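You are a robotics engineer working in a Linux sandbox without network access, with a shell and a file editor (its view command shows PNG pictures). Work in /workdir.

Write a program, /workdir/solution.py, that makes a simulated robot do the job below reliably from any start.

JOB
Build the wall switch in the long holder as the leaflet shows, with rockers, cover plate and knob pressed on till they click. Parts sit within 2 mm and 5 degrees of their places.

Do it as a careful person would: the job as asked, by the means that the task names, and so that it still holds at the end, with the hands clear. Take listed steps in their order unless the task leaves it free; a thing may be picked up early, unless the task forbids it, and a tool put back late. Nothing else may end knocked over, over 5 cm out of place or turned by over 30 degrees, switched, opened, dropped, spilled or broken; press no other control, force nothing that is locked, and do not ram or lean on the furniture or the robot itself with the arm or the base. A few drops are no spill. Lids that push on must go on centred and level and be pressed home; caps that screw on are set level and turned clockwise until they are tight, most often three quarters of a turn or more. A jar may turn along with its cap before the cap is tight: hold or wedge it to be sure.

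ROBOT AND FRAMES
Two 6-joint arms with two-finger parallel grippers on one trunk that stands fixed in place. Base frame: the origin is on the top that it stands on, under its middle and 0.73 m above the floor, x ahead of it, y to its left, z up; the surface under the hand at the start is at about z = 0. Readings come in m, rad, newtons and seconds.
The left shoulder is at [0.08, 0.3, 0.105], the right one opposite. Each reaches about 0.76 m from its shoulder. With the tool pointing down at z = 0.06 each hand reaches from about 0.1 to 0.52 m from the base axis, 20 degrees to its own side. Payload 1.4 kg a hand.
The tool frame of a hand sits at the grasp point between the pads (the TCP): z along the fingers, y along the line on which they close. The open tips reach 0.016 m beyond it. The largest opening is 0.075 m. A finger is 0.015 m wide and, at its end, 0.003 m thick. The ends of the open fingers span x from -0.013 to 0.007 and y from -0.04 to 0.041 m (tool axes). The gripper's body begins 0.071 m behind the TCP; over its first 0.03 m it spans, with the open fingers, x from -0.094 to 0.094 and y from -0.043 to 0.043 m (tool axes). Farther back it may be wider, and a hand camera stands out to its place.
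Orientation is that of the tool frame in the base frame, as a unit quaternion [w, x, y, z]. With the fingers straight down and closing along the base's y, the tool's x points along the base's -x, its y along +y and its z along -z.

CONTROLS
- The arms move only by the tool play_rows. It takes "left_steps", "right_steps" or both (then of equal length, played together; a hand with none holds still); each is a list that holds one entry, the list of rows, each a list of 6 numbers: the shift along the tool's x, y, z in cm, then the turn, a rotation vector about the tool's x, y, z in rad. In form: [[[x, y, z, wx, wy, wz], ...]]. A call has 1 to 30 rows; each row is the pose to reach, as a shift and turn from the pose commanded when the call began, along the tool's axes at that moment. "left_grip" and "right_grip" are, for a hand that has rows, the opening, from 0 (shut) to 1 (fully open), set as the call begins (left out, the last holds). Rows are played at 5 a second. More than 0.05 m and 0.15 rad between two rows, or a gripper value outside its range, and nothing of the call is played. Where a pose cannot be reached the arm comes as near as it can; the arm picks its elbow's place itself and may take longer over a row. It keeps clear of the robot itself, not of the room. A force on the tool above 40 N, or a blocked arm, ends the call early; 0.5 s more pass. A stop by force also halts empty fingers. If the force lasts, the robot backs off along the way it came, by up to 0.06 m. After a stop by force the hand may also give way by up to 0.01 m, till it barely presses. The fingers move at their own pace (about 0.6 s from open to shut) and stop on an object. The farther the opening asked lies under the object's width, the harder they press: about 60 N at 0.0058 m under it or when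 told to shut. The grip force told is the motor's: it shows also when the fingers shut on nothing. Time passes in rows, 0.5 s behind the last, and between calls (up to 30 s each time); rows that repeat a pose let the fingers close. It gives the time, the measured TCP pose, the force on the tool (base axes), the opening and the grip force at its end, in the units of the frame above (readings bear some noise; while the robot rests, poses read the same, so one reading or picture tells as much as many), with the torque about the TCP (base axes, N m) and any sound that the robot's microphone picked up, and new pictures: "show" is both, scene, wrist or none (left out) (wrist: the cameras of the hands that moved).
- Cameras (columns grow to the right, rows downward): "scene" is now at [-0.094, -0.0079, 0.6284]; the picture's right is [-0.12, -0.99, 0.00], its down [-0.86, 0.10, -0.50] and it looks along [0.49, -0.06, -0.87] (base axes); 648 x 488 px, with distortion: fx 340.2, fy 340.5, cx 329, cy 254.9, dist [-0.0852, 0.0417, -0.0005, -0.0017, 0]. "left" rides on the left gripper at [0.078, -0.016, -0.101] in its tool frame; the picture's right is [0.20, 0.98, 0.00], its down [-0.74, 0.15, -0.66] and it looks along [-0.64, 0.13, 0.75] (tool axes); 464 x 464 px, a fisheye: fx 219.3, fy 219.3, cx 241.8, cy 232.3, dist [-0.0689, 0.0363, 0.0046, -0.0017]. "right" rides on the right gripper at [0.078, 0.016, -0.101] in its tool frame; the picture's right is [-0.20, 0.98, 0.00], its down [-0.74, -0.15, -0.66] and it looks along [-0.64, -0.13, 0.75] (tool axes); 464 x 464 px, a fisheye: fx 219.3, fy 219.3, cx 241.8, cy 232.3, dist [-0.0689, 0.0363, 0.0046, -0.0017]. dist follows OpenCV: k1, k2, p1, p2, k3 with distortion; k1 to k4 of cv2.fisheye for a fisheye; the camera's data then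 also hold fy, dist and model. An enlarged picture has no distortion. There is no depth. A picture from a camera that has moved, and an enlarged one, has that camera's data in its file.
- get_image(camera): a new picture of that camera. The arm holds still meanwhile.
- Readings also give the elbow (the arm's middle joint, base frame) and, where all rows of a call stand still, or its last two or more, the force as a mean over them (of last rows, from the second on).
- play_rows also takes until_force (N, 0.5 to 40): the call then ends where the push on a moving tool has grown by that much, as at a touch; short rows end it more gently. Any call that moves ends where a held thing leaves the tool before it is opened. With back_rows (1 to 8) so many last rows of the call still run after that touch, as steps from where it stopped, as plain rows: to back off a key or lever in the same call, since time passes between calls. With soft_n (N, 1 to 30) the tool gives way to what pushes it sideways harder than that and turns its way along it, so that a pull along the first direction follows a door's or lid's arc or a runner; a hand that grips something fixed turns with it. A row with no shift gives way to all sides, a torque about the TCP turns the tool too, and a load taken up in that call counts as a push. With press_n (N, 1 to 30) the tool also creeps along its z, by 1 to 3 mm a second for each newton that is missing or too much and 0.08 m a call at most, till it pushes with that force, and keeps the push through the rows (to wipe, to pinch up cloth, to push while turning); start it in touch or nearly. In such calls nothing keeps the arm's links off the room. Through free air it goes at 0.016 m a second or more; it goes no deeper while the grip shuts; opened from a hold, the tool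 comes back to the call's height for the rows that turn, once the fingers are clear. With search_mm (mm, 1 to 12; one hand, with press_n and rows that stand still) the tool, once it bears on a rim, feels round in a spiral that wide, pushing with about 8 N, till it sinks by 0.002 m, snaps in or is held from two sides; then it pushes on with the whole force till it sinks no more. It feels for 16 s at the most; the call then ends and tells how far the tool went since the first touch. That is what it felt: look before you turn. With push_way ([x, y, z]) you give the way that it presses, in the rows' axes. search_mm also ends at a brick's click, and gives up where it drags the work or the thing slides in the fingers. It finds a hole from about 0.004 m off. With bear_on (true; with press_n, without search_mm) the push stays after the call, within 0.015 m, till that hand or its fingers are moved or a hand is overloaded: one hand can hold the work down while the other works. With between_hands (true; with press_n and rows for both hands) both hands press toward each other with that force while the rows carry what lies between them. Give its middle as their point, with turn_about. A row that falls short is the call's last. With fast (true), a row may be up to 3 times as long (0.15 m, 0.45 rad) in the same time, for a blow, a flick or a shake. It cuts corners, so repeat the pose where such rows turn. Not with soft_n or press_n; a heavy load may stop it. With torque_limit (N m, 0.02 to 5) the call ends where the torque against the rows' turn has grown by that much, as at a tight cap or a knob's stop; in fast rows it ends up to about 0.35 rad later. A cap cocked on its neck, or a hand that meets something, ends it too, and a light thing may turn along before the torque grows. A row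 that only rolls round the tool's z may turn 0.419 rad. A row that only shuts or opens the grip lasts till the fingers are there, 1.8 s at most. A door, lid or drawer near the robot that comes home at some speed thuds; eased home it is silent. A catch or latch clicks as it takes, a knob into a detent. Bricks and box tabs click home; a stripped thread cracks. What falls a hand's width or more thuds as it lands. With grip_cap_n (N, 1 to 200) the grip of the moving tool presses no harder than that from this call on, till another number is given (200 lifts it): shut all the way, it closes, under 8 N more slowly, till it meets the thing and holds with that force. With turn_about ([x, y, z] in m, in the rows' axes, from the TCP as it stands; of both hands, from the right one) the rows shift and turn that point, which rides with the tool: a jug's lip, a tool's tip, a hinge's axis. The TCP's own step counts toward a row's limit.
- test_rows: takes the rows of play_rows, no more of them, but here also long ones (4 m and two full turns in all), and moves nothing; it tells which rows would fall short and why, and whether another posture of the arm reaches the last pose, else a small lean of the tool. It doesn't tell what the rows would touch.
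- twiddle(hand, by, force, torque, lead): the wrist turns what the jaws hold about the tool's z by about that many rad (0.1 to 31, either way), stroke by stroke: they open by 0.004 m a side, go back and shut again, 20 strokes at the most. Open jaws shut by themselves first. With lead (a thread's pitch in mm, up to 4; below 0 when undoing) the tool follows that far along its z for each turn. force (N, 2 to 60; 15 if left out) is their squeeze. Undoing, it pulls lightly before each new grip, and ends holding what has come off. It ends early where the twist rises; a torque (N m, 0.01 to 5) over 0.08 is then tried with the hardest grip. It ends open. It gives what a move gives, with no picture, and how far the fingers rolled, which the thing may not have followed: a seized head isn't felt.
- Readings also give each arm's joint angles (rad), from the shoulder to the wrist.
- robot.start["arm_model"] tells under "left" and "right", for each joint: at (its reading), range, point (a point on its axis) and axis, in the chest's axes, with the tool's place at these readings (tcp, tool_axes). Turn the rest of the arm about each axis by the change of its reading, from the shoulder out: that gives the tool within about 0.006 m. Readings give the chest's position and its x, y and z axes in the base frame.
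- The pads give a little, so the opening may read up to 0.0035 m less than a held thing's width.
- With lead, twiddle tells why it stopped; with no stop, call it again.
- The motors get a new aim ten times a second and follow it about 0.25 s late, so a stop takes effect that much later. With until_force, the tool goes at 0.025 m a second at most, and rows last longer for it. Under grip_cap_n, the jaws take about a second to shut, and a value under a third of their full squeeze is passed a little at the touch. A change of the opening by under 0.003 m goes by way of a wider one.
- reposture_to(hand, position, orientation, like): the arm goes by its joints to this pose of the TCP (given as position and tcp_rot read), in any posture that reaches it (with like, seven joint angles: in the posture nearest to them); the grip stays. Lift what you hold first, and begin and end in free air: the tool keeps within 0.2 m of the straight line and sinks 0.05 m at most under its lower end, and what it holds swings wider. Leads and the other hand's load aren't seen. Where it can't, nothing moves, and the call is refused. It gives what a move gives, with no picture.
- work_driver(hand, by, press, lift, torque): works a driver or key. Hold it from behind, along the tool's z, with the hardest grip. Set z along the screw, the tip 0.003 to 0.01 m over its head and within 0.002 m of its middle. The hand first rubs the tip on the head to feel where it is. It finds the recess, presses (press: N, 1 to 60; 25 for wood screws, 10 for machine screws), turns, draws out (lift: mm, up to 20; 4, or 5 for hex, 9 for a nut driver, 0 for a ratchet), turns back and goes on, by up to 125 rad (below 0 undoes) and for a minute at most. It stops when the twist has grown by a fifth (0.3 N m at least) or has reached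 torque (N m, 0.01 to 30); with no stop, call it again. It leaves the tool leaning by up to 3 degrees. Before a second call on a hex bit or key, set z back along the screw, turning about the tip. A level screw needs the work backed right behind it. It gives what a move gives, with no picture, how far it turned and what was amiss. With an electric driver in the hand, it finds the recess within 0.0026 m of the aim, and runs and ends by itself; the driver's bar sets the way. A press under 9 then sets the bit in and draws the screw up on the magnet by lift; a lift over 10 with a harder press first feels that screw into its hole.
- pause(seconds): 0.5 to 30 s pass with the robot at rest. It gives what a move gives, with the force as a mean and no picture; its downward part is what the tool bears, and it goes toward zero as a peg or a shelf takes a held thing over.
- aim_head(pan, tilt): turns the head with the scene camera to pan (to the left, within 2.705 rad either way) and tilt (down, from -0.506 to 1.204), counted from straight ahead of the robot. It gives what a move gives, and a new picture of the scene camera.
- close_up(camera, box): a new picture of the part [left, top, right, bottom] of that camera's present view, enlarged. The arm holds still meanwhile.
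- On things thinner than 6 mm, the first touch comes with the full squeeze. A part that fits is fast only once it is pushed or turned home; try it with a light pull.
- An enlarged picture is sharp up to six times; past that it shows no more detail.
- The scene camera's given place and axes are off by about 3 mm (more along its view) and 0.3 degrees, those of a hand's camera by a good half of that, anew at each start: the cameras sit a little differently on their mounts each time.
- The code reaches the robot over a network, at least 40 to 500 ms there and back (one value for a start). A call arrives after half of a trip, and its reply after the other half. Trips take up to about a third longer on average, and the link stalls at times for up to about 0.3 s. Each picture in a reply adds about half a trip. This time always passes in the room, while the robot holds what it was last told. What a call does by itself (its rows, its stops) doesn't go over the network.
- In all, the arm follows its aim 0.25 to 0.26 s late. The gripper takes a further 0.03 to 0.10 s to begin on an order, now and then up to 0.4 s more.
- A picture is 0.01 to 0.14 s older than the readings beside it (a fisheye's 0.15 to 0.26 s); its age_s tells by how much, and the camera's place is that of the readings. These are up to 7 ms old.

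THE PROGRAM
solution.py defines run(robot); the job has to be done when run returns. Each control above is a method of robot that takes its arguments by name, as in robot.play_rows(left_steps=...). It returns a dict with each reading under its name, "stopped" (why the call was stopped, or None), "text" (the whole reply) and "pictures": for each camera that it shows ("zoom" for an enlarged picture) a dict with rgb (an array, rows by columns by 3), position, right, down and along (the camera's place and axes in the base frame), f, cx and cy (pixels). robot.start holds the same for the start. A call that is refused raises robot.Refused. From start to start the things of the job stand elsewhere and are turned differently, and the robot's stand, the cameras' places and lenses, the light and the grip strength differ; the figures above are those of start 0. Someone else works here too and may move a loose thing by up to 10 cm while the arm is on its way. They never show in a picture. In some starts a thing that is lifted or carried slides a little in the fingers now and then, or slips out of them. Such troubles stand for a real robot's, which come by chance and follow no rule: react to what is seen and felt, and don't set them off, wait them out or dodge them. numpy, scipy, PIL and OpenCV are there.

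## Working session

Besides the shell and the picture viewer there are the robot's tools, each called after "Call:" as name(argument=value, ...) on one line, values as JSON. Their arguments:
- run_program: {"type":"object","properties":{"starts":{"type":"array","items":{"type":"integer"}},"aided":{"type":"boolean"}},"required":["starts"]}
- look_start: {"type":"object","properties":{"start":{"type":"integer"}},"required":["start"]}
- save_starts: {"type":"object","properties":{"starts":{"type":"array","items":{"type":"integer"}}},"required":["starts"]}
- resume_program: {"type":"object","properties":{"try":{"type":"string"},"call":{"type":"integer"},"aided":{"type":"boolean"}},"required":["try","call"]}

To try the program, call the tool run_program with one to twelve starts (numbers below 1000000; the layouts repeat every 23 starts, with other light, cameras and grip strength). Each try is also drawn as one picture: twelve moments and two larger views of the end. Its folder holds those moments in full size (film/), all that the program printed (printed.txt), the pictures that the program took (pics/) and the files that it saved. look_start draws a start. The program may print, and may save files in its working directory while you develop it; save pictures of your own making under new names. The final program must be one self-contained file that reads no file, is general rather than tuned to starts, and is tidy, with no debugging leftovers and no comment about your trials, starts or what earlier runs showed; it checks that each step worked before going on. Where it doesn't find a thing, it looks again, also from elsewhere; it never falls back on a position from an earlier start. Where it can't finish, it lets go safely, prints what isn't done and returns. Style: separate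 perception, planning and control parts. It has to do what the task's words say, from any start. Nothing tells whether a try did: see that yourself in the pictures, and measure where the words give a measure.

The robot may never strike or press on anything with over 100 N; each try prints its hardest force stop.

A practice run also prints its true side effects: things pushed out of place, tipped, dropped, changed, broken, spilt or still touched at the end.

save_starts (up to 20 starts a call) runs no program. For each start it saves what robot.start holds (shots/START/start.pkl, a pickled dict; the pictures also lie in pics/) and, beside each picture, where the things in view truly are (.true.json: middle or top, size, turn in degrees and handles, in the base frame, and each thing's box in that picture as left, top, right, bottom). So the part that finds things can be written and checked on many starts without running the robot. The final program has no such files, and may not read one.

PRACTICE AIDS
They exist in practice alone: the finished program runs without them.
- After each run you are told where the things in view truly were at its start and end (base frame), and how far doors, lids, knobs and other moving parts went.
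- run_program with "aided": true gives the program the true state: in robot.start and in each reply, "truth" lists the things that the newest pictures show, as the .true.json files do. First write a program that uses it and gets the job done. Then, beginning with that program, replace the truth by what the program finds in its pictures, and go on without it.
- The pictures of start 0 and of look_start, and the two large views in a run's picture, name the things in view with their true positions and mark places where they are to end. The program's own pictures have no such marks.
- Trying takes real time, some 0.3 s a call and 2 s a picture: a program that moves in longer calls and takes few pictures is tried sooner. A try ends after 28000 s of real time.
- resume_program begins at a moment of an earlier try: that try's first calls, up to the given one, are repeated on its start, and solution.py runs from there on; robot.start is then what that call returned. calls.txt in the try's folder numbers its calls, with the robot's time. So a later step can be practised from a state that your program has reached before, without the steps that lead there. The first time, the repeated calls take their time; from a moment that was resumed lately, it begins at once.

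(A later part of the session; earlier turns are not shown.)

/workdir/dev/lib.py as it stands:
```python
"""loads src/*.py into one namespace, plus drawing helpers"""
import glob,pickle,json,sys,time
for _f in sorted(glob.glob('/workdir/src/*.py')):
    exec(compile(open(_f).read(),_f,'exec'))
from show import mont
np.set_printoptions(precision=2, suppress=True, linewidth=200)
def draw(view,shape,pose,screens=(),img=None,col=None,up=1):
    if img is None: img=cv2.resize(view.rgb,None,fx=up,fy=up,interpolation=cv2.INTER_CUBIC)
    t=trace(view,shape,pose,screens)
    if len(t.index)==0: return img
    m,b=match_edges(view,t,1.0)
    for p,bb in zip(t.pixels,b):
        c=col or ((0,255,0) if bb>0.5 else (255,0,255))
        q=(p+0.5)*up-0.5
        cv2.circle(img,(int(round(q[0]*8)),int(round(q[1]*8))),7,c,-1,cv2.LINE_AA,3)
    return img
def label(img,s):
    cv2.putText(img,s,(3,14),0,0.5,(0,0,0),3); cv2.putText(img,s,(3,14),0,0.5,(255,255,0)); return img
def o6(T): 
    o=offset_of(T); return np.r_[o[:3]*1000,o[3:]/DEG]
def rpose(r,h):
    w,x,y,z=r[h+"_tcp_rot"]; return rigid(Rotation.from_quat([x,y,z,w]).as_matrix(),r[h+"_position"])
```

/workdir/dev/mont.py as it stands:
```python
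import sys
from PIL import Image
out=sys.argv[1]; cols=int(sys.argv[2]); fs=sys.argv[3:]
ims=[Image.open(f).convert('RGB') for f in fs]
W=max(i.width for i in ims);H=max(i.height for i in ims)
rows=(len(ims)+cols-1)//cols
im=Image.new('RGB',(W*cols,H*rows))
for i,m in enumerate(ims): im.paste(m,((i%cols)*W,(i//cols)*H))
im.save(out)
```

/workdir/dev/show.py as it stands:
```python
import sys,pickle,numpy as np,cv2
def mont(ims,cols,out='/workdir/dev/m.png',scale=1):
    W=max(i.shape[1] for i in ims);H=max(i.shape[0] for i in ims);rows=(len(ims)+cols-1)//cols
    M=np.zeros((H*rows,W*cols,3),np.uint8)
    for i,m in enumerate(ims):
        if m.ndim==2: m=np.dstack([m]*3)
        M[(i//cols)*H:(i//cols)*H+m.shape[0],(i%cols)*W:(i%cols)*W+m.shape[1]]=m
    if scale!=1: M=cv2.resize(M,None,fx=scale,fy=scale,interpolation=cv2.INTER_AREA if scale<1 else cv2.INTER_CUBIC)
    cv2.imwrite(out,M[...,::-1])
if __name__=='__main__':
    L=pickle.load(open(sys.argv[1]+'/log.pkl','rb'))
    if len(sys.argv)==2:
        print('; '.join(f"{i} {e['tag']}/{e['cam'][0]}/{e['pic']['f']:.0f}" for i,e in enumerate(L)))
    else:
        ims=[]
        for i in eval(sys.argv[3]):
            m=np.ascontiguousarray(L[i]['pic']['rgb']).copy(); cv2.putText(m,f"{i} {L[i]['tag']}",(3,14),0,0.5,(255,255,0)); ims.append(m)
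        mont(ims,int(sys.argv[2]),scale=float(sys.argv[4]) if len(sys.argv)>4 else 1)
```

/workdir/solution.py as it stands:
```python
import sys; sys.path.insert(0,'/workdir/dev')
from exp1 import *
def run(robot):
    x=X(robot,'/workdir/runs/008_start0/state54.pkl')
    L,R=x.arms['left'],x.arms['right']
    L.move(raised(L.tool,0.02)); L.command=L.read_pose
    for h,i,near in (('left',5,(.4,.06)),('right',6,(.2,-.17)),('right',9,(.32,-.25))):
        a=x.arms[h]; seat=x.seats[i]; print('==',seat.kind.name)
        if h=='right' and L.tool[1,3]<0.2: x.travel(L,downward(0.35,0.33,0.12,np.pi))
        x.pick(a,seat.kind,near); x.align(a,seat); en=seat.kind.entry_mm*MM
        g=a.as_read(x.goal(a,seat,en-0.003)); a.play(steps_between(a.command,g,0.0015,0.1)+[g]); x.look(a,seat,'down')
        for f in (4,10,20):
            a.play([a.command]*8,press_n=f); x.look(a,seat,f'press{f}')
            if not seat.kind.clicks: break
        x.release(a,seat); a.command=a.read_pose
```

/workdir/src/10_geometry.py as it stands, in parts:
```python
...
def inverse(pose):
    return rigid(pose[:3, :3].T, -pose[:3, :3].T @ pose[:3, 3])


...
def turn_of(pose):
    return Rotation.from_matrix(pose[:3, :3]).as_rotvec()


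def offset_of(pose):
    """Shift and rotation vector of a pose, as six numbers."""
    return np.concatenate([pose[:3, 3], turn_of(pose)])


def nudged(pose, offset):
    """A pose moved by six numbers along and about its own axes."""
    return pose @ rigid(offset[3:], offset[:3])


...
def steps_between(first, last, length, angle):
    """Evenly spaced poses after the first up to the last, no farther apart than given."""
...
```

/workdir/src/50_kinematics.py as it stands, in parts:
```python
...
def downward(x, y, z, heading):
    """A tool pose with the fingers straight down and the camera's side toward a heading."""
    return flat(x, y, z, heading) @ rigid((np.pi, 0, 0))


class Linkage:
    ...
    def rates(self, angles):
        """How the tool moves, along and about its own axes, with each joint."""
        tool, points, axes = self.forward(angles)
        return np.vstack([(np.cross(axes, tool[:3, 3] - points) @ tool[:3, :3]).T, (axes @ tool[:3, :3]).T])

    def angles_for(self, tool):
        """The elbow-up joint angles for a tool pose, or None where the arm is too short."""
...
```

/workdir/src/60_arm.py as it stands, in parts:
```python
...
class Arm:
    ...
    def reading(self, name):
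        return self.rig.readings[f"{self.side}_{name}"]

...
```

View /workdir/dev/m.png

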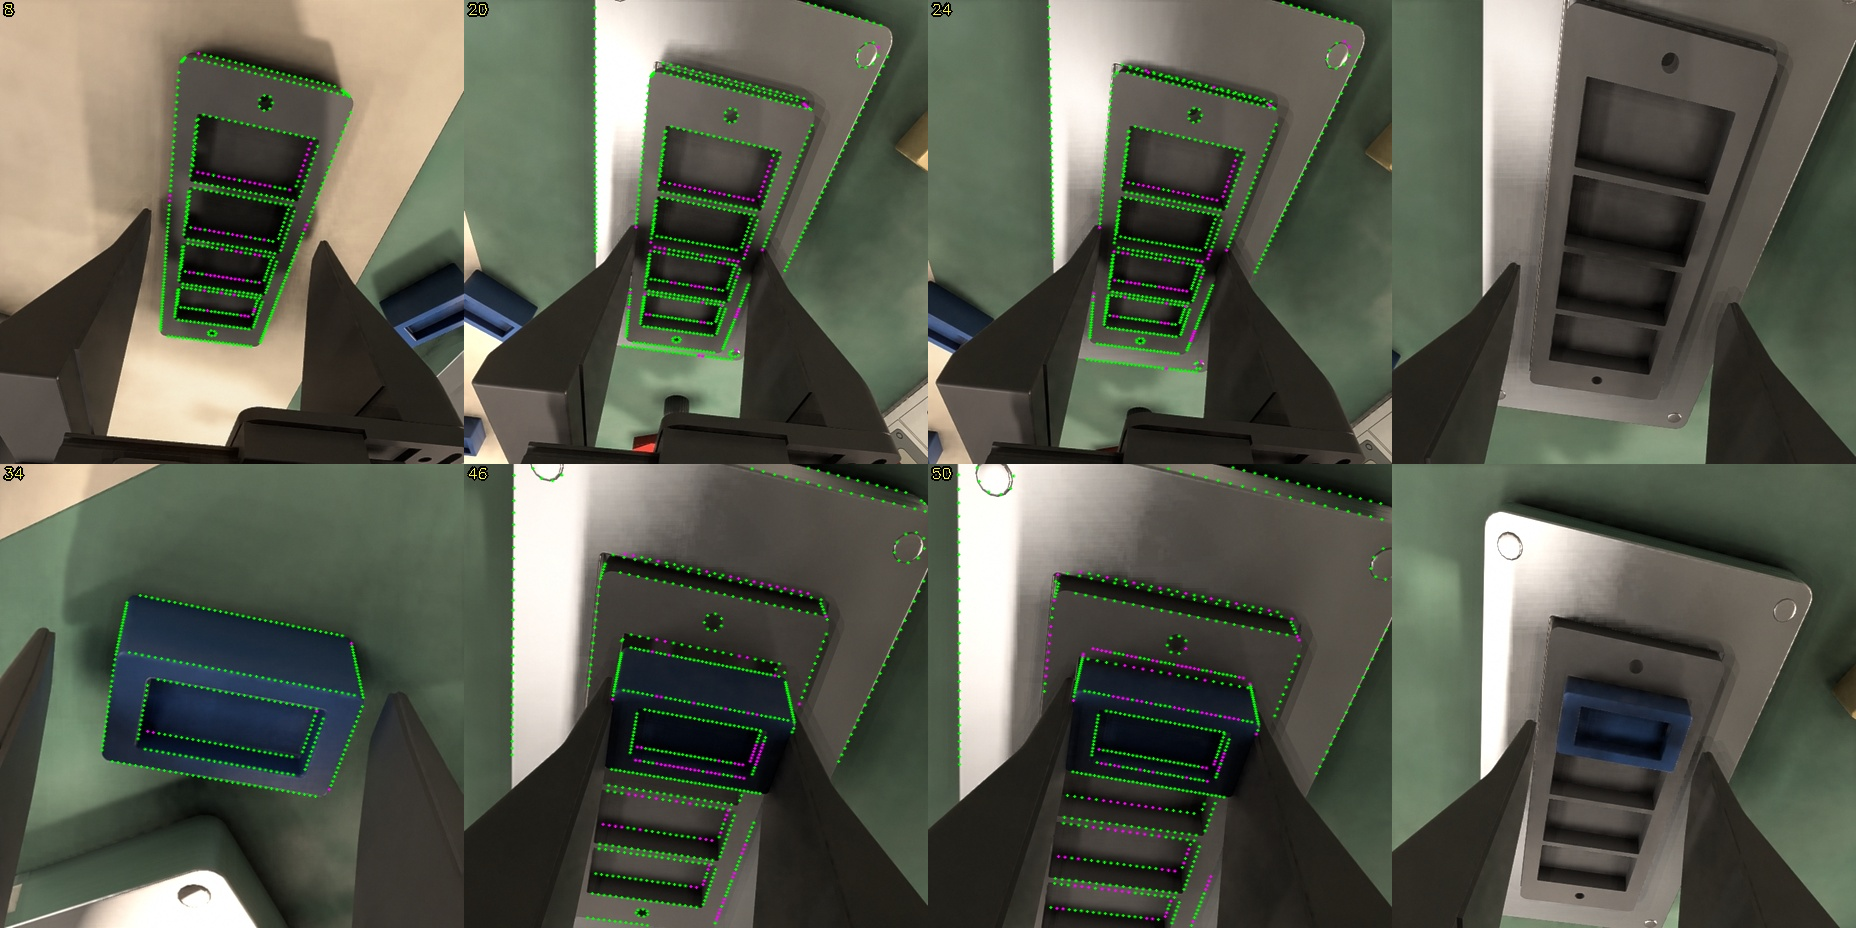

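```bash
cd /workdir/runs/009_start0/dbg; python ../../../dev/mont.py /workdir/dev/m.png 4 015.jpg 022.jpg 030.jpg 042.jpg 046.jpg 049.jpg 068.jpg 079.jpg
```

```text
(no output)
```

View /workdir/dev/m.png

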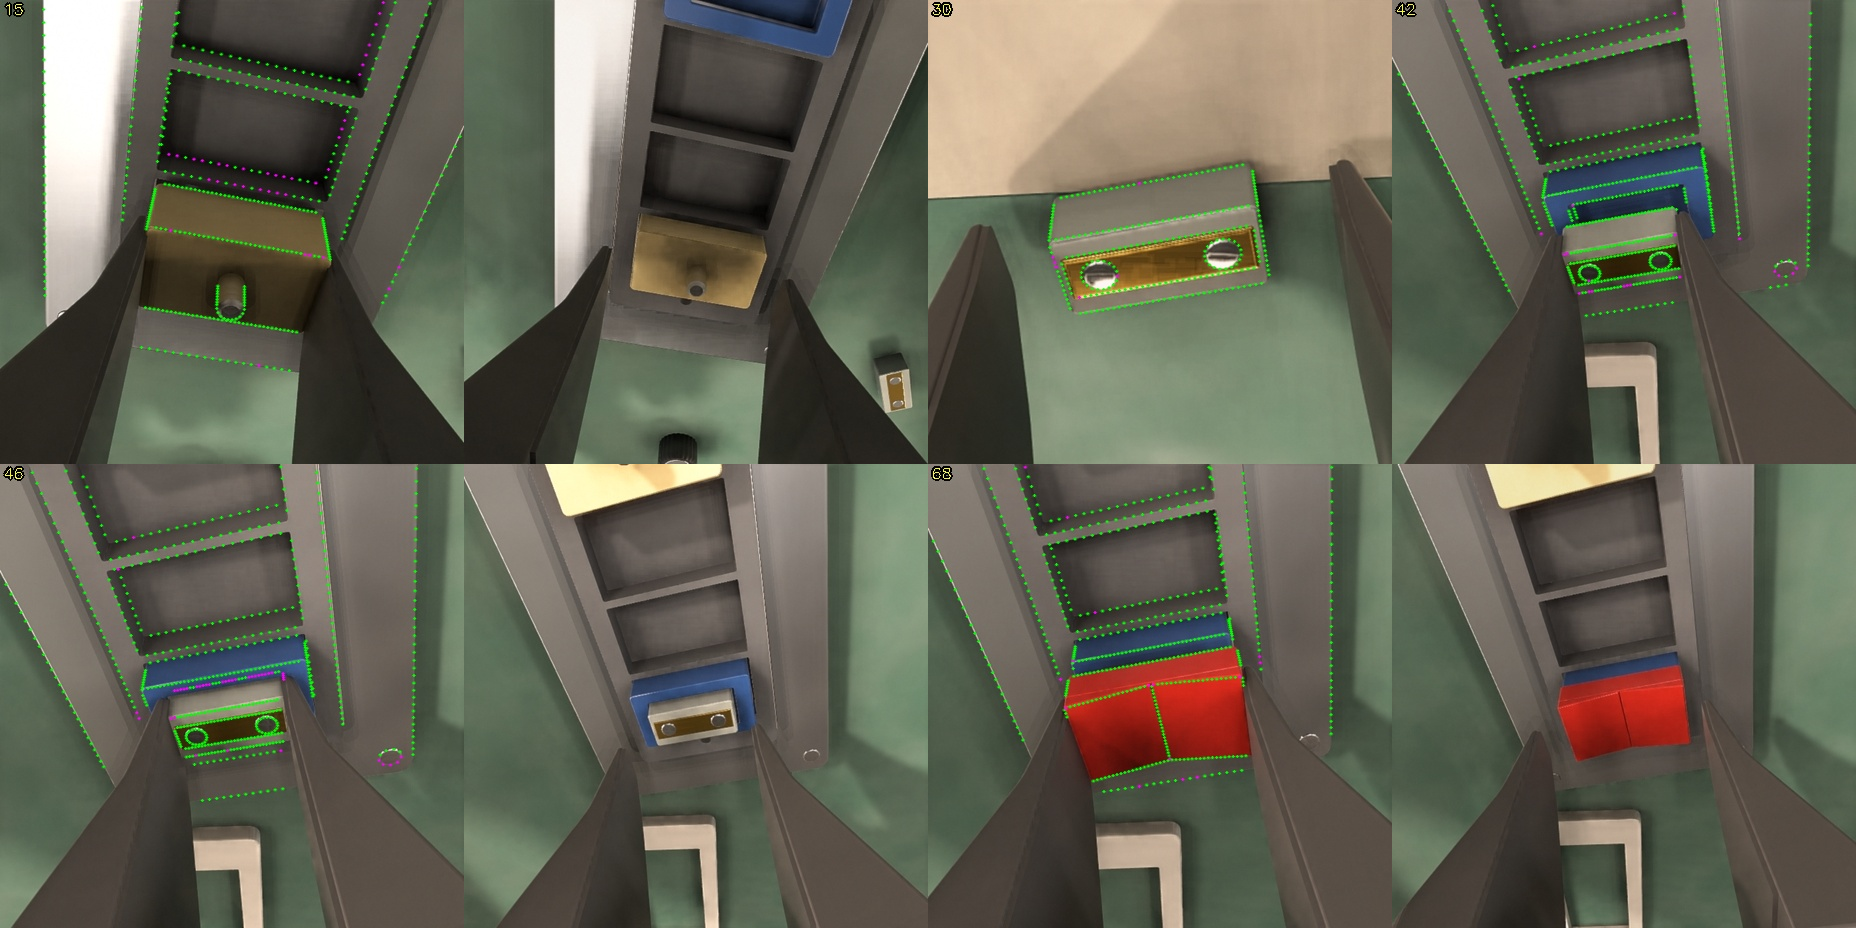

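```bash
cd /workdir && for r in 003_start0 005_start0; do echo "--- $r"; cat runs/$r/solution.py | cut -c1-200 | head -50; done; tail -30 runs/005_start0/printed.txt | cut -c1-170
```

```text
--- 003_start0
import numpy as np, pickle
def run(robot):
    r = robot.close_up(camera="scene", box=[215,10,435,175])
    print(r["text"])
    for box in ([220,35,300,95],[285,30,365,90],[345,25,425,85],[225,80,305,140],[290,75,370,135],[345,70,425,130],[230,115,310,175],[290,110,370,170],[345,110,425,170],
                [255,195,355,270],[205,285,290,350],[180,195,260,255],[325,255,405,315],[365,180,445,240],[245,185,295,222],[235,250,285,288]):
        r = robot.close_up(camera="scene", box=box)
    print({k:v for k,v in r["pictures"]["zoom"].items() if k!="rgb"}, r["pictures"]["zoom"]["rgb"].shape)
    print(r.get("truth"))
--- 005_start0
import numpy as np, pickle, time, os
from scipy.spatial.transform import Rotation as Rot
np.set_printoptions(precision=4, suppress=True, linewidth=200)
def pose(r, h):
    w,x,y,z = r[h+"_tcp_rot"]
    return np.array(r[h+"_position"]), Rot.from_quat([x,y,z,w]).as_matrix()
def run(robot):
    print(os.getcwd(), os.cpu_count(), [m for m in dir(robot) if not m.startswith('_')])
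    r = robot.start
    t0=time.time()
    def play(rows, tag="", **kw):
        nonlocal r
        p0,R0 = pose(r,"right")
        q0=np.array(r["right_joint angles"])
        r = robot.play_rows(right_steps=[[list(map(float,x)) for x in rows]], **kw)
        p,R = pose(r,"right")
        print(tag, np.array(rows[-1]), "moved mm", R0.T@(p-p0)*1000, "rot deg", np.degrees(Rot.from_matrix(R0.T@R).as_rotvec()).round(2), "dq", np.array(r["right_joint angles"])-q0, "F", r["right_wris
    play([[0]*6])
    print(r["text"]); print({k:v for k,v in r.items() if k not in("text","pictures")})
    play([[2.5*i/1,2*i,0.5*i,0,0,0] for i in range(1,5)])
    play([[0]*6]*3)
    for ax in range(3):
        for sgn in (1,-1):
            for k in range(8):
                v=[0]*6; v[ax]=0.1*sgn
                play([v])
    for k in range(6):
        play([[0,0,0,0,0,0.01]])
    for k in range(6):
        play([[0,0,0,0.01,0,0]])
    for k in range(6):
        play([[0,0,0,-0.01,0,0]])
    t=robot.test_rows(right_steps=[[[0,0,-20,0,0,0],[-40,0,0,0,0,0],[22,-8,5,0,0,0]]])
    print(t)
    r=robot.reposture_to(hand="right", position=[0.3,-0.1,0.1], orientation=[0,0.7071,-0.7071,0])
    print(r["text"])
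    r=robot.get_image(camera="scene"); print(r["text"], time.time()-t0)
    r=robot.get_image(camera="right"); print(r["text"], time.time()-t0)
    print({k:v for k,v in r["pictures"]["right"].items() if k!="rgb"})
    for box in ([130,110,370,290],[60,60,420,330],[170,160,330,280]):
        r=robot.close_up(camera="right", box=box); print(r["text"], time.time()-t0)
        print({k:v for k,v in r["pictures"]["zoom"].items() if k!="rgb"}, r["pictures"]["zoom"]["rgb"].shape)
    r=robot.close_up(camera="scene", box=[260,90,420,210]); print(r["text"], time.time()-t0)
clock: 70.2
left_position: [0.3982, 0.2973, 0.1346]
left_tcp_rot: [0.002, -0.003, 1.0, -0.003]
left_wrist_force: [0.6, 0.2, 0.2]
left_ft_torque: [-0.02, -0.01, 0.0]
left_grip_width: 0.0749
left_gripper_force: 0.1
left_joint angles: [0.005, 0.435, 0.0, 1.255, 1.449, 1.566, 0.009]
left_elbow: [0.1914, 0.2984, 0.3439]
right_position: [0.2995, -0.1009, 0.1002]
right_tcp_rot: [0.0, -0.704, 0.71, -0.001]
right_wrist_force: [-1.2, -1.9, -1.1]
right_ft_torque: [-0.03, -0.03, -0.02]
right_grip_width: 0.0752
right_gripper_force: 0.1
right_joint angles: [0.792, 0.269, 0.0, 1.618, 1.255, 1.574, -0.77]
right_elbow: [0.1246, -0.2348, 0.3614]
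chest position: [0.0, -0.0002, 0.105]
chest axes: [[1.0, 0.0, 0.0], [0.0, 1.0, 0.0], [0.0, 0.0, 1.0]]
head pan, tilt: [-0.12, 1.049]
taken 74.32783102989197
taken 75.5322482585907
{'position': array([ 0.2812, -0.177 ,  0.2015]), 'right': array([-0.9779,  0.2091, -0.0013]), 'down': array([0.1573, 0.7397, 0.6544]), 'along': array([ 0.1378,  0.6396, -
1.45 times; it has an f, cx and cy of its own 77.26577425003052
{'position': array([ 0.2812, -0.177 ,  0.2015]), 'right': array([-0.9779,  0.2091, -0.0013]), 'down': array([0.1572, 0.7396, 0.6544]), 'along': array([ 0.1378,  0.6397, -
0.49 times; it has an f, cx and cy of its own 78.35725545883179
{'position': array([ 0.2812, -0.177 ,  0.2015]), 'right': array([-0.9779,  0.2091, -0.0014]), 'down': array([0.1572, 0.7396, 0.6544]), 'along': array([ 0.1379,  0.6397, -
2.61 times; it has an f, cx and cy of its own 79.28086757659912
{'position': array([ 0.2812, -0.177 ,  0.2015]), 'right': array([-0.9779,  0.2091, -0.0014]), 'down': array([0.1572, 0.7396, 0.6545]), 'along': array([ 0.1379,  0.6397, -
3.94 times; it has an f, cx and cy of its own 80.47265839576721
```

```bash
cd /workdir && cat > solution.py <<'EOF'
import sys; sys.path.insert(0,'/workdir/dev')
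from lib import *
def run(robot):
    rig=Rig(robot); A={h:Arm(rig,h) for h in HANDS}; rng=np.random.default_rng(1); log=[]
    def both(P):
        kw={f'{h}_steps':[[(offset_of(inverse(A[h].command)@p)*(100,100,100,1,1,1)).tolist() for p in P[h]]] for h in HANDS}
        rig.act('play_rows',**kw)
        for h in HANDS: A[h].command=P[h][-1]
    home={h:downward(0.32,s*0.11,0.125,s*2.2) for h,s in (('left',1),('right',-1))}
    both({h:steps_between(A[h].command,home[h],1e9,1e9*0+np.linalg.norm(turn_of(inverse(A[h].command)@home[h]))/7.99) for h in HANDS})
    M={'A':[.03,.03,.015,0,0],'B':[.03,.03,.024,.018,.012,.006,0,0],'D':[.03,.03,0,0],'C':[.016,.016,-.013,-.013,.010,.010,-.008,-.008,.006,.006,-.004,-.004,.002,.002,0,0],
       'E':[.024,-.022,.02,-.018,.016,-.014,.012,-.010,.008,-.006,.004,-.002,0,0]}
    sway=np.array([.7,-1,.7,1,1,1])
    for m,amp in M.items():
        E={h:[] for h in HANDS}; F={h:[] for h in HANDS}
        for k in range(7):
            G={h:nudged(home[h],rng.uniform(-1,1,6)*([.002]*3+[.008]*3)) for h in HANDS}
            both({h:[nudged(G[h],A[h].linkage.rates(A[h].linkage.angles_for(G[h]))@sway*a) for a in amp] for h in HANDS})
            for h in HANDS:
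                E[h].append(o6(inverse(G[h])@A[h].read_pose)); F[h].append(A[h].reading('wrist_force'))
                log.append((m,h,G[h],A[h].read_pose,A[h].angles,A[h].reading('wrist_force'),A[h].reading('ft_torque')))
        for h in HANDS: print(m,h[0],'mean',np.mean(E[h],0).round(1),'sd',np.std(E[h],0,ddof=1).round(2),'F',np.mean(F[h],0).round(1))
    pickle.dump(log,open('fr.pkl','wb'))
EOF
```

```text
(no output)
```

Call:
run_program(starts=[0,1,3,4,5,6], aided=true)

```text
start 0: the program ran to its end; ended at 94 s after 36 calls; force stops 0; side effects: none; picture: runs/010_start0/film.png
truly, at the start (base frame, m): switch frame middle [0.132, 0.119, 0.006], turned -91.0 degrees; switch body middle [0.206, -0.08, 0.01], turned -129.0 degrees; contact slider middle [0.205, -0.167, 0.006], turned 99.0 degrees; switch body middle [0.237, 0.099, 0.01], turned 144.0 degrees; contact slider middle [0.431, -0.345, 0.006], turned 171.0 degrees; switch body middle [0.148, -0.259, 0.01], turned -5.0 degrees; contact slider middle [0.422, -0.102, 0.006], turned -59.0 degrees; dimmer module middle [0.408, 0.064, 0.015], turned 163.0 degrees; red rocker middle [0.323, -0.252, 0.006], turned 119.0 degrees; white rocker middle [0.399, -0.242, 0.006], turned 116.0 degrees; white rocker middle [0.211, -0.345, 0.006], turned 20.0 degrees; cover plate middle [0.363, 0.182, 0.004], turned 81.0 degrees; dimmer knob middle [0.332, -0.178, 0.008], turned 77.0 degrees; contact deck middle [0.37, -0.47, 0.008], turned -85.0 degrees; contact deck middle [0.465, -0.47, 0.008], turned -96.0 degrees; contact deck middle [0.275, -0.47, 0.008], turned -93.0 degrees
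truly, at the end (base frame, m): switch frame middle [0.132, 0.119, 0.006], turned -91.0 degrees; switch body middle [0.206, -0.08, 0.01], turned -129.0 degrees; contact slider middle [0.205, -0.167, 0.006], turned 99.0 degrees; switch body middle [0.237, 0.099, 0.01], turned 144.0 degrees; contact slider middle [0.431, -0.345, 0.006], turned 171.0 degrees; switch body middle [0.148, -0.259, 0.01], turned -5.0 degrees; contact slider middle [0.422, -0.102, 0.006], turned -59.0 degrees; dimmer module middle [0.408, 0.064, 0.015], turned 163.0 degrees; red rocker middle [0.323, -0.252, 0.006], turned 119.0 degrees; white rocker middle [0.399, -0.242, 0.006], turned 116.0 degrees; white rocker middle [0.211, -0.345, 0.006], turned 20.0 degrees; cover plate middle [0.363, 0.182, 0.004], turned 81.0 degrees; dimmer knob middle [0.332, -0.178, 0.008], turned 77.0 degrees; wall switch leaflet middle [0.615, -0.084, 0.133], turned -92.0 degrees; contact deck middle [0.275, -0.47, 0.008], turned -93.0 degrees; contact deck middle [0.37, -0.47, 0.008], turned -85.0 degrees
A l mean [10.9  3.3 -4.5 -0.9  1.  -2.4] sd [5.62 3.55 3.61 0.91 0.82 0.15] F [-0.9  0.7 -0.8]
A r mean [13.9  7.6 -7.4  1.6  1.9  0.6] sd [13.14  8.15  8.19  1.66  1.85  0.52] F [-1.6 -1.2 -0.6]
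B l mean [19.2  1.1 -9.7 -2.4  2.3 -2.8] sd [0.52 0.57 0.72 0.1  0.2  0.11] F [-1.7  1.  -0.5]
B r mean [ 31.   18.6 -18.5   4.1   4.6   1.6] sd [0.51 0.63 0.45 0.15 0.1  0.13] F [-1.1 -0.3  0.3]
D l mean [19.6  3.  -9.1 -2.3  2.3 -2.8] sd [0.9  0.89 0.57 0.09 0.15 0.12] F [-1.8  0.8 -0.3]
D r mean [ 30.8  19.3 -17.6   3.9   4.6   1.6] sd [0.71 0.8  0.82 0.18 0.13 0.15] F [-1.8 -1.6 -1. ]
C l mean [18.4  1.6 -8.7 -2.   2.1 -2.4] sd [0.41 0.62 0.68 0.13 0.08 0.11] F [ 0.6 -0.1  0. ]
C r mean [ 30.4  19.1 -17.7   3.7   4.5   1.3] sd [0.71 0.44 0.57 0.06 0.08 0.15] F [-0.6 -0.5 -0.6]
E l mean [17.8  1.2 -8.7 -2.   2.1 -2.5] sd [0.71 0.47 0.46 0.11 0.08 0.16] F [ 0.2 -0.3  0.3]
E r mean [ 30.1  18.8 -17.5   3.7   4.5   1.5] sd [0.5  0.58 0.35 0.08 0.14 0.09] F [-0.3 -0.1 -0.2]

start 1: the program ran to its end; ended at 86 s after 36 calls; force stops 0; side effects: none; picture: runs/010_start1/film.png
truly, at the start (base frame, m): switch frame middle [0.176, 0.229, 0.006], turned -11.0 degrees; switch body middle [0.4, -0.168, 0.01], turned 124.0 degrees; contact slider middle [0.198, 0.014, 0.006], turned -135.0 degrees; switch body middle [0.333, -0.034, 0.01], turned -63.0 degrees; contact slider middle [0.31, -0.256, 0.006], turned 89.0 degrees; switch body middle [0.142, 0.057, 0.01], turned 52.0 degrees; contact slider middle [0.293, -0.102, 0.006], turned 117.0 degrees; dimmer module middle [0.483, -0.24, 0.015], turned -107.0 degrees; red rocker middle [0.222, 0.072, 0.006], turned 20.0 degrees; white rocker middle [0.198, -0.199, 0.006], turned -140.0 degrees; white rocker middle [0.45, 0.008, 0.006], turned -178.0 degrees; cover plate middle [0.348, 0.311, 0.004], turned -91.0 degrees; dimmer knob middle [0.235, -0.09, 0.008], turned 19.0 degrees;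 contact deck middle [0.37, -0.37, 0.008], turned -85.0 degrees; contact deck middle [0.465, -0.37, 0.008], turned -96.0 degrees; contact deck middle [0.275, -0.37, 0.008], turned -93.0 degrees
truly, at the end (base frame, m): switch frame middle [0.176, 0.229, 0.006], turned -11.0 degrees; switch body middle [0.4, -0.168, 0.01], turned 124.0 degrees; contact slider middle [0.198, 0.014, 0.006], turned -135.0 degrees; switch body middle [0.333, -0.034, 0.01], turned -63.0 degrees; contact slider middle [0.31, -0.256, 0.006], turned 89.0 degrees; switch body middle [0.142, 0.057, 0.01], turned 52.0 degrees; contact slider middle [0.293, -0.102, 0.006], turned 117.0 degrees; dimmer module middle [0.483, -0.24, 0.015], turned -107.0 degrees; red rocker middle [0.222, 0.072, 0.006], turned 20.0 degrees; white rocker middle [0.198, -0.199, 0.006], turned -140.0 degrees; white rocker middle [0.45, 0.008, 0.006], turned -178.0 degrees; cover plate middle [0.348, 0.311, 0.004], turned -91.0 degrees; dimmer knob middle [0.235, -0.09, 0.008], turned 19.0 degrees; contact deck middle [0.275, -0.37, 0.008], turned -93.0 degrees; wall switch leaflet middle [0.602, 0.091, 0.133], turned -83.0 degrees; contact deck middle [0.37, -0.37, 0.008], turned -85.0 degrees
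A l mean [ 8.6  3.9 -3.1 -0.3  0.8 -2.2] sd [2.1  1.43 1.04 0.31 0.33 0.26] F [-0.8  0.5 -0.5]
A r mean [11.2  5.8 -5.4  1.3  1.6  0.4] sd [4.09 2.53 2.38 0.56 0.49 0.19] F [-1.  -0.3 -0.4]
B l mean [ 9.8  3.6 -3.5 -0.4  1.  -2.4] sd [0.52 0.25 0.39 0.14 0.11 0.11] F [-2.1  1.2 -0.9]
B r mean [12.5  7.2 -6.5  1.5  1.9  0.7] sd [0.5  0.39 0.23 0.16 0.16 0.15] F [-2.3 -1.3 -1.1]
D l mean [ 9.9  3.3 -3.5 -0.5  1.  -2.3] sd [0.56 0.63 0.25 0.19 0.07 0.25] F [-2.2  1.1 -0.9]
D r mean [13.3  7.8 -7.2  1.6  2.1  0.7] sd [3.24 2.26 1.98 0.4  0.49 0.15] F [-1.5 -0.9 -0.4]
C l mean [ 9.3  1.5 -3.2 -0.4  1.1 -1.6] sd [0.53 0.53 0.48 0.19 0.07 0.06] F [ 0.1 -0.  -0.1]
C r mean [ 22.8  13.6 -12.4   2.6   3.3   0.8] sd [0.73 0.73 0.35 0.06 0.13 0.18] F [ 0.3  0.1 -0.2]
E l mean [ 8.5  1.7 -3.1 -0.4  1.1 -1.6] sd [0.57 0.44 0.71 0.08 0.14 0.13] F [-0.5  0.6 -0.5]
E r mean [ 22.5  13.6 -12.2   2.7   3.3   0.8] sd [0.38 0.36 0.26 0.11 0.16 0.06] F [-0.6 -0.5 -0.5]

start 3: the program ran to its end; ended at 90 s after 36 calls; force stops 0; side effects: none; picture: runs/010_start3/film.png
truly, at the start (base frame, m): switch frame middle [0.164, 0.203, 0.006], turned -4.0 degrees; switch body middle [0.216, -0.01, 0.01], turned 139.0 degrees; contact slider middle [0.289, -0.183, 0.006], turned 8.0 degrees; switch body middle [0.443, -0.326, 0.01], turned -152.0 degrees; contact slider middle [0.213, -0.158, 0.006], turned 158.0 degrees; switch body middle [0.16, -0.223, 0.01], turned 173.0 degrees; contact slider middle [0.348, -0.145, 0.006], turned 170.0 degrees; dimmer module middle [0.419, -0.106, 0.015], turned -8.0 degrees; red rocker middle [0.09, -0.096, 0.006], turned 174.0 degrees; white rocker middle [0.177, 0.104, 0.006], turned -116.0 degrees; white rocker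 middle [0.421, 0.048, 0.006], turned 179.0 degrees; cover plate middle [0.356, 0.194, 0.004], turned -132.0 degrees; dimmer knob middle [0.236, -0.201, 0.008], turned -78.0 degrees; contact deck middle [0.37, -0.47, 0.008], turned -85.0 degrees; contact deck middle [0.465, -0.47, 0.008], turned -96.0 degrees; contact deck middle [0.275, -0.47, 0.008], turned -93.0 degrees
truly, at the end (base frame, m): switch frame middle [0.164, 0.203, 0.006], turned -4.0 degrees; switch body middle [0.216, -0.01, 0.01], turned 139.0 degrees; contact slider middle [0.289, -0.183, 0.006], turned 8.0 degrees; switch body middle [0.443, -0.326, 0.01], turned -152.0 degrees; contact slider middle [0.213, -0.158, 0.006], turned 158.0 degrees; switch body middle [0.16, -0.223, 0.01], turned 173.0 degrees; contact slider middle [0.348, -0.145, 0.006], turned 170.0 degrees; dimmer module middle [0.419, -0.106, 0.015], turned -8.0 degrees; red rocker middle [0.09, -0.096, 0.006], turned 174.0 degrees; white rocker middle [0.177, 0.104, 0.006], turned -116.0 degrees; white rocker middle [0.421, 0.048, 0.006], turned 179.0 degrees; cover plate middle [0.356, 0.194, 0.004], turned -132.0 degrees; dimmer knob middle [0.236, -0.201, 0.008], turned -78.0 degrees; wall switch leaflet middle [0.59, -0.059, 0.133], turned -88.0 degrees; contact deck middle [0.275, -0.47, 0.008], turned -93.0 degrees; contact deck middle [0.37, -0.47, 0.008], turned -85.0 degrees
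A l mean [14.3  0.9 -6.2 -1.2  1.5 -3. ] sd [4.26 2.76 3.17 0.58 0.66 0.45] F [-0.4  0.6 -0.1]
A r mean [ 18.2   9.9 -10.4   2.1   2.7   0.8] sd [8.94 5.2  5.08 1.15 1.3  0.5 ] F [-0.7 -0.3 -0.4]
B l mean [17.  -0.3 -8.  -1.7  2.  -3.3] sd [0.49 0.3  0.58 0.11 0.15 0.1 ] F [-0.9  0.3 -0.3]
B r mean [ 23.3  13.3 -13.2   2.9   3.6   1.2] sd [0.32 0.4  0.34 0.08 0.14 0.09] F [-1.5 -0.7 -0.7]
D l mean [17.  -1.1 -7.7 -1.6  2.  -3.2] sd [0.28 0.81 0.42 0.09 0.19 0.33] F [-2.3  1.3 -1. ]
D r mean [ 24.3  14.1 -13.9   2.9   3.7   1.2] sd [3.25 2.54 2.3  0.36 0.43 0.1 ] F [-1.9 -1.4 -0.6]
C l mean [17.8 -2.3 -8.  -1.5  2.3 -2.7] sd [0.64 0.27 0.41 0.1  0.07 0.16] F [ 0.2 -0.1 -0.3]
C r mean [ 33.1  20.3 -18.9   3.9   5.    1.5] sd [0.5  0.29 0.2  0.12 0.11 0.22] F [0.4 0.5 0.2]
E l mean [18.  -2.3 -8.  -1.5  2.3 -2.8] sd [0.31 0.36 0.31 0.08 0.07 0.09] F [0.1 0.  0. ]
E r mean [ 32.7  19.9 -18.9   3.8   5.    1.5] sd [0.37 0.47 0.28 0.15 0.11 0.06] F [-0.4 -0.3 -0.2]

start 4: the program ran to its end; ended at 66 s after 36 calls; force stops 0; side effects: none; picture: runs/010_start4/film.png
truly, at the start (base frame, m): switch frame middle [0.14, 0.178, 0.006], turned -17.0 degrees; switch body middle [0.262, 0.17, 0.01], turned 40.0 degrees; contact slider middle [0.348, -0.103, 0.006], turned -108.0 degrees; switch body middle [0.036, -0.17, 0.01], turned -76.0 degrees; contact slider middle [0.41, -0.041, 0.006], turned 165.0 degrees; switch body middle [0.266, -0.104, 0.01], turned -91.0 degrees; contact slider middle [0.408, -0.24, 0.006], turned 167.0 degrees; dimmer module middle [0.145, -0.017, 0.015], turned 71.0 degrees; red rocker middle [0.198, 0.055, 0.006], turned -60.0 degrees; white rocker middle [0.45, 0.056, 0.006], turned -79.0 degrees; white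 rocker middle [0.474, -0.321, 0.006], turned 132.0 degrees; cover plate middle [0.382, 0.27, 0.004], turned -28.0 degrees; dimmer knob middle [0.465, -0.266, 0.008], turned -157.0 degrees; contact deck middle [0.37, -0.42, 0.008], turned -85.0 degrees; contact deck middle [0.465, -0.42, 0.008], turned -96.0 degrees; contact deck middle [0.275, -0.42, 0.008], turned -93.0 degrees
truly, at the end (base frame, m): switch frame middle [0.14, 0.178, 0.006], turned -17.0 degrees; switch body middle [0.262, 0.17, 0.01], turned 40.0 degrees; contact slider middle [0.348, -0.103, 0.006], turned -108.0 degrees; switch body middle [0.036, -0.17, 0.01], turned -76.0 degrees; contact slider middle [0.41, -0.041, 0.006], turned 165.0 degrees; switch body middle [0.266, -0.104, 0.01], turned -91.0 degrees; contact slider middle [0.408, -0.24, 0.006], turned 167.0 degrees; dimmer module middle [0.145, -0.017, 0.015], turned 71.0 degrees; red rocker middle [0.198, 0.055, 0.006], turned -60.0 degrees; white rocker middle [0.45, 0.056, 0.006], turned -79.0 degrees; white rocker middle [0.474, -0.321, 0.006], turned 132.0 degrees; cover plate middle [0.382, 0.27, 0.004], turned -28.0 degrees; dimmer knob middle [0.465, -0.266, 0.008], turned -157.0 degrees; contact deck middle [0.275, -0.42, 0.008], turned -93.0 degrees; contact deck middle [0.37, -0.42, 0.008], turned -85.0 degrees; wall switch leaflet middle [0.59, 0.16, 0.133], turned -89.0 degrees
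A l mean [11.5  2.5 -4.7 -0.7  1.3 -2.2] sd [4.75 3.04 3.63 0.58 0.74 0.22] F [-0.5  0.3 -0.6]
A r mean [13.8  7.3 -7.3  1.7  1.9  0.6] sd [6.89 4.19 3.83 0.83 1.03 0.37] F [-0.7 -0.4 -0.7]
B l mean [19.5 -1.3 -9.2 -1.7  2.4 -2.7] sd [0.62 0.45 0.51 0.13 0.17 0.08] F [-1.6  0.9 -0.6]
B r mean [ 23.6  13.4 -13.4   3.    3.5   1.2] sd [0.52 0.52 0.47 0.11 0.17 0.11] F [-1.6 -0.9 -0.8]
D l mean [ 30.   -9.8 -15.4  -2.7   3.8  -2.9] sd [9.   6.85 6.27 0.99 1.45 0.34] F [ 1.1 -0.6  0.2]
D r mean [ 39.4  25.6 -21.7   4.7   5.6   1.8] sd [12.44  9.68  6.88  1.44  1.6   0.56] F [1.1 0.9 0.1]
C l mean [ 46.  -20.7 -25.9  -5.1   6.1  -3.3] sd [1.52 1.47 0.99 0.42 0.28 0.2 ] F [ 0.9 -0.6  0.2]
C r mean [ 59.6  38.8 -26.9   7.1   7.4   2.3] sd [4.68 2.43 1.33 0.58 0.36 0.26] F [1.2 0.9 1. ]
E l mean [ 59.  -28.8 -28.9  -6.4   7.   -3.6] sd [5.08 3.2  1.13 0.32 0.36 0.29] F [ 1.6 -1.1  0.5]
E r mean [ 73.9  47.6 -27.2   8.4   8.4   3.1] sd [3.35 2.79 0.64 0.51 0.31 0.41] F [1.3 1.2 0.8]

start 5: the program ran to its end; ended at 89 s after 36 calls; force stops 0; side effects: none; picture: runs/010_start5/film.png
truly, at the start (base frame, m): switch frame middle [0.225, 0.461, 0.006], turned 71.0 degrees; switch body middle [0.137, 0.163, 0.01], turned 141.0 degrees; contact slider middle [0.153, 0.27, 0.006], turned -145.0 degrees; switch body middle [0.331, -0.099, 0.01], turned 8.0 degrees; contact slider middle [0.376, 0.056, 0.006], turned 94.0 degrees; switch body middle [0.227, 0.004, 0.01], turned -172.0 degrees; contact slider middle [0.42, 0.171, 0.006], turned -119.0 degrees; dimmer module middle [0.432, -0.145, 0.015], turned 1.0 degrees; red rocker middle [0.369, -0.195, 0.006], turned 115.0 degrees; white rocker middle [0.443, 0.033, 0.006], turned -126.0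 degrees; white rocker middle [0.299, 0.055, 0.006], turned -156.0 degrees; cover plate middle [0.427, 0.461, 0.004], turned 51.0 degrees; dimmer knob middle [0.21, -0.109, 0.008], turned -179.0 degrees; contact deck middle [0.37, -0.27, 0.008], turned -85.0 degrees; contact deck middle [0.465, -0.27, 0.008], turned -96.0 degrees; front plate middle [0.37, -0.39, 0.009], turned -95.0 degrees
truly, at the end (base frame, m): switch frame middle [0.225, 0.461, 0.006], turned 71.0 degrees; switch body middle [0.137, 0.163, 0.01], turned 141.0 degrees; contact slider middle [0.153, 0.27, 0.006], turned -145.0 degrees; switch body middle [0.331, -0.099, 0.01], turned 8.0 degrees; contact slider middle [0.376, 0.056, 0.006], turned 94.0 degrees; switch body middle [0.227, 0.004, 0.01], turned -172.0 degrees; contact slider middle [0.42, 0.171, 0.006], turned -119.0 degrees; dimmer module middle [0.432, -0.145, 0.015], turned 1.0 degrees; red rocker middle [0.369, -0.195, 0.006], turned 115.0 degrees; white rocker middle [0.443, 0.033, 0.006], turned -126.0 degrees; white rocker middle [0.299, 0.055, 0.006], turned -156.0 degrees; cover plate middle [0.427, 0.461, 0.004], turned 51.0 degrees; dimmer knob middle [0.21, -0.109, 0.008], turned -179.0 degrees; contact deck middle [0.275, -0.27, 0.008], turned -93.0 degrees; contact deck middle [0.37, -0.27, 0.008], turned -85.0 degrees; contact deck middle [0.465, -0.27, 0.008], turned -96.0 degrees
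A l mean [ 8.4  5.2 -2.5 -0.1  0.7 -2.2] sd [1.55 0.78 1.61 0.13 0.22 0.06] F [-1.6  1.  -0.8]
A r mean [10.7  5.1 -5.1  1.4  1.5  0.5] sd [4.2  2.21 2.36 0.49 0.59 0.21] F [-1.3 -0.8 -1. ]
B l mean [ 9.3  5.1 -2.9 -0.2  0.8 -2.3] sd [0.9  0.48 0.29 0.13 0.18 0.1 ] F [-1.8  1.2 -0.6]
B r mean [12.4  6.4 -6.2  1.7  2.1  0.7] sd [0.33 0.29 0.33 0.09 0.15 0.13] F [-1.1 -0.7 -0.5]
D l mean [ 9.6  4.2 -3.  -0.3  0.8 -2.2] sd [1.25 1.3  0.35 0.11 0.28 0.2 ] F [-2.1  0.9 -0.7]
D r mean [13.7  7.2 -7.6  1.7  2.1  0.7] sd [3.3  2.68 2.17 0.44 0.42 0.13] F [-2.1 -1.3 -0.9]
C l mean [13.   1.2 -4.8 -0.6  1.4 -1.9] sd [0.46 0.54 0.58 0.16 0.08 0.16] F [-0.2  0.4 -0.3]
C r mean [ 22.3  13.3 -12.4   2.7   3.3   1. ] sd [0.35 0.64 0.53 0.08 0.08 0.13] F [-0.4 -0.1 -0.6]
E l mean [13.5  1.1 -4.6 -0.6  1.4 -1.9] sd [0.64 0.27 0.29 0.07 0.05 0.16] F [-1.   0.6 -0.5]
E r mean [ 22.3  13.3 -12.3   2.6   3.4   1. ] sd [0.68 0.55 0.34 0.05 0.14 0.11] F [-0.3 -0.2 -0.3]

start 6: the program ran to its end; ended at 94 s after 36 calls; force stops 0; side effects: none; picture: runs/010_start6/film.png
truly, at the start (base frame, m): switch frame middle [0.214, 0.241, 0.006], turned 166.0 degrees; switch body middle [0.344, -0.118, 0.01], turned -155.0 degrees; contact slider middle [0.362, 0.238, 0.006], turned 163.0 degrees; switch body middle [0.066, -0.098, 0.01], turned -158.0 degrees; contact slider middle [0.426, 0.03, 0.006], turned -6.0 degrees; switch body middle [0.255, -0.198, 0.01], turned 117.0 degrees; contact slider middle [0.206, -0.12, 0.006], turned 2.0 degrees; dimmer module middle [0.421, -0.111, 0.015], turned -118.0 degrees; red rocker middle [0.275, -0.099, 0.006], turned 140.0 degrees; white rocker middle [0.418, 0.206, 0.006], turned 170.0 degrees; white rocker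 middle [0.202, 0.101, 0.006], turned 10.0 degrees; cover plate middle [0.414, 0.419, 0.004], turned -46.0 degrees; dimmer knob middle [0.245, -0.273, 0.008], turned -172.0 degrees; contact deck middle [0.37, -0.37, 0.008], turned -85.0 degrees; contact deck middle [0.465, -0.37, 0.008], turned -96.0 degrees; contact deck middle [0.275, -0.37, 0.008], turned -93.0 degrees
truly, at the end (base frame, m): switch frame middle [0.214, 0.241, 0.006], turned 166.0 degrees; switch body middle [0.344, -0.118, 0.01], turned -155.0 degrees; contact slider middle [0.362, 0.238, 0.006], turned 163.0 degrees; switch body middle [0.066, -0.098, 0.01], turned -158.0 degrees; contact slider middle [0.426, 0.03, 0.006], turned -6.0 degrees; switch body middle [0.255, -0.198, 0.01], turned 117.0 degrees; contact slider middle [0.206, -0.12, 0.006], turned 2.0 degrees; dimmer module middle [0.421, -0.111, 0.015], turned -118.0 degrees; red rocker middle [0.275, -0.099, 0.006], turned 140.0 degrees; white rocker middle [0.418, 0.206, 0.006], turned 170.0 degrees; white rocker middle [0.202, 0.101, 0.006], turned 10.0 degrees; cover plate middle [0.414, 0.419, 0.004], turned -46.0 degrees; dimmer knob middle [0.245, -0.273, 0.008], turned -172.0 degrees; contact deck middle [0.275, -0.37, 0.008], turned -93.0 degrees; contact deck middle [0.37, -0.37, 0.008], turned -85.0 degrees; wall switch leaflet middle [0.588, 0.029, 0.133], turned -87.0 degrees
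A l mean [ 7.1 -0.9 -2.8 -0.6  0.6 -0. ] sd [5.78 2.11 2.67 0.59 0.5  0.2 ] F [-0.5  0.3 -0.1]
A r mean [18.9  1.3 -8.1  1.7  2.3  2.9] sd [13.94 10.02  8.05  1.71  2.26  0.65] F [-0.3 -0.  -0.5]
B l mean [16.1 -3.5 -7.2 -1.7  1.2 -0.3] sd [0.7  0.63 0.35 0.2  0.11 0.13] F [-1.3  0.9 -0.6]
B r mean [ 38.6  13.4 -19.7   4.1   5.3   3.9] sd [0.47 0.92 0.69 0.17 0.16 0.13] F [-1.9 -1.3 -1.3]
D l mean [16.  -3.1 -7.  -1.6  1.2 -0.2] sd [1.34 0.83 0.67 0.1  0.04 0.14] F [-1.8  1.  -1.1]
D r mean [ 37.9  14.2 -19.6   4.1   5.3   4. ] sd [1.11 0.64 0.72 0.05 0.06 0.08] F [-2.4 -1.5 -1.1]
C l mean [14.9 -3.7 -6.9 -1.4  0.9  0.1] sd [0.58 0.45 0.6  0.17 0.11 0.11] F [-0.6  0.8 -0.6]
C r mean [ 37.3  13.8 -19.3   3.9   5.    3.7] sd [0.69 0.88 0.58 0.13 0.17 0.14] F [ 0.2  0.1 -0.4]
E l mean [14.6 -3.1 -6.2 -1.3  0.9 -0.1] sd [0.8  0.29 0.51 0.12 0.14 0.1 ] F [ 1.  -1.   0.5]
E r mean [ 37.7  13.7 -18.6   3.8   5.1   3.8] sd [0.83 0.74 0.49 0.1  0.13 0.12] F [-0.4  0.1 -0.3]
```

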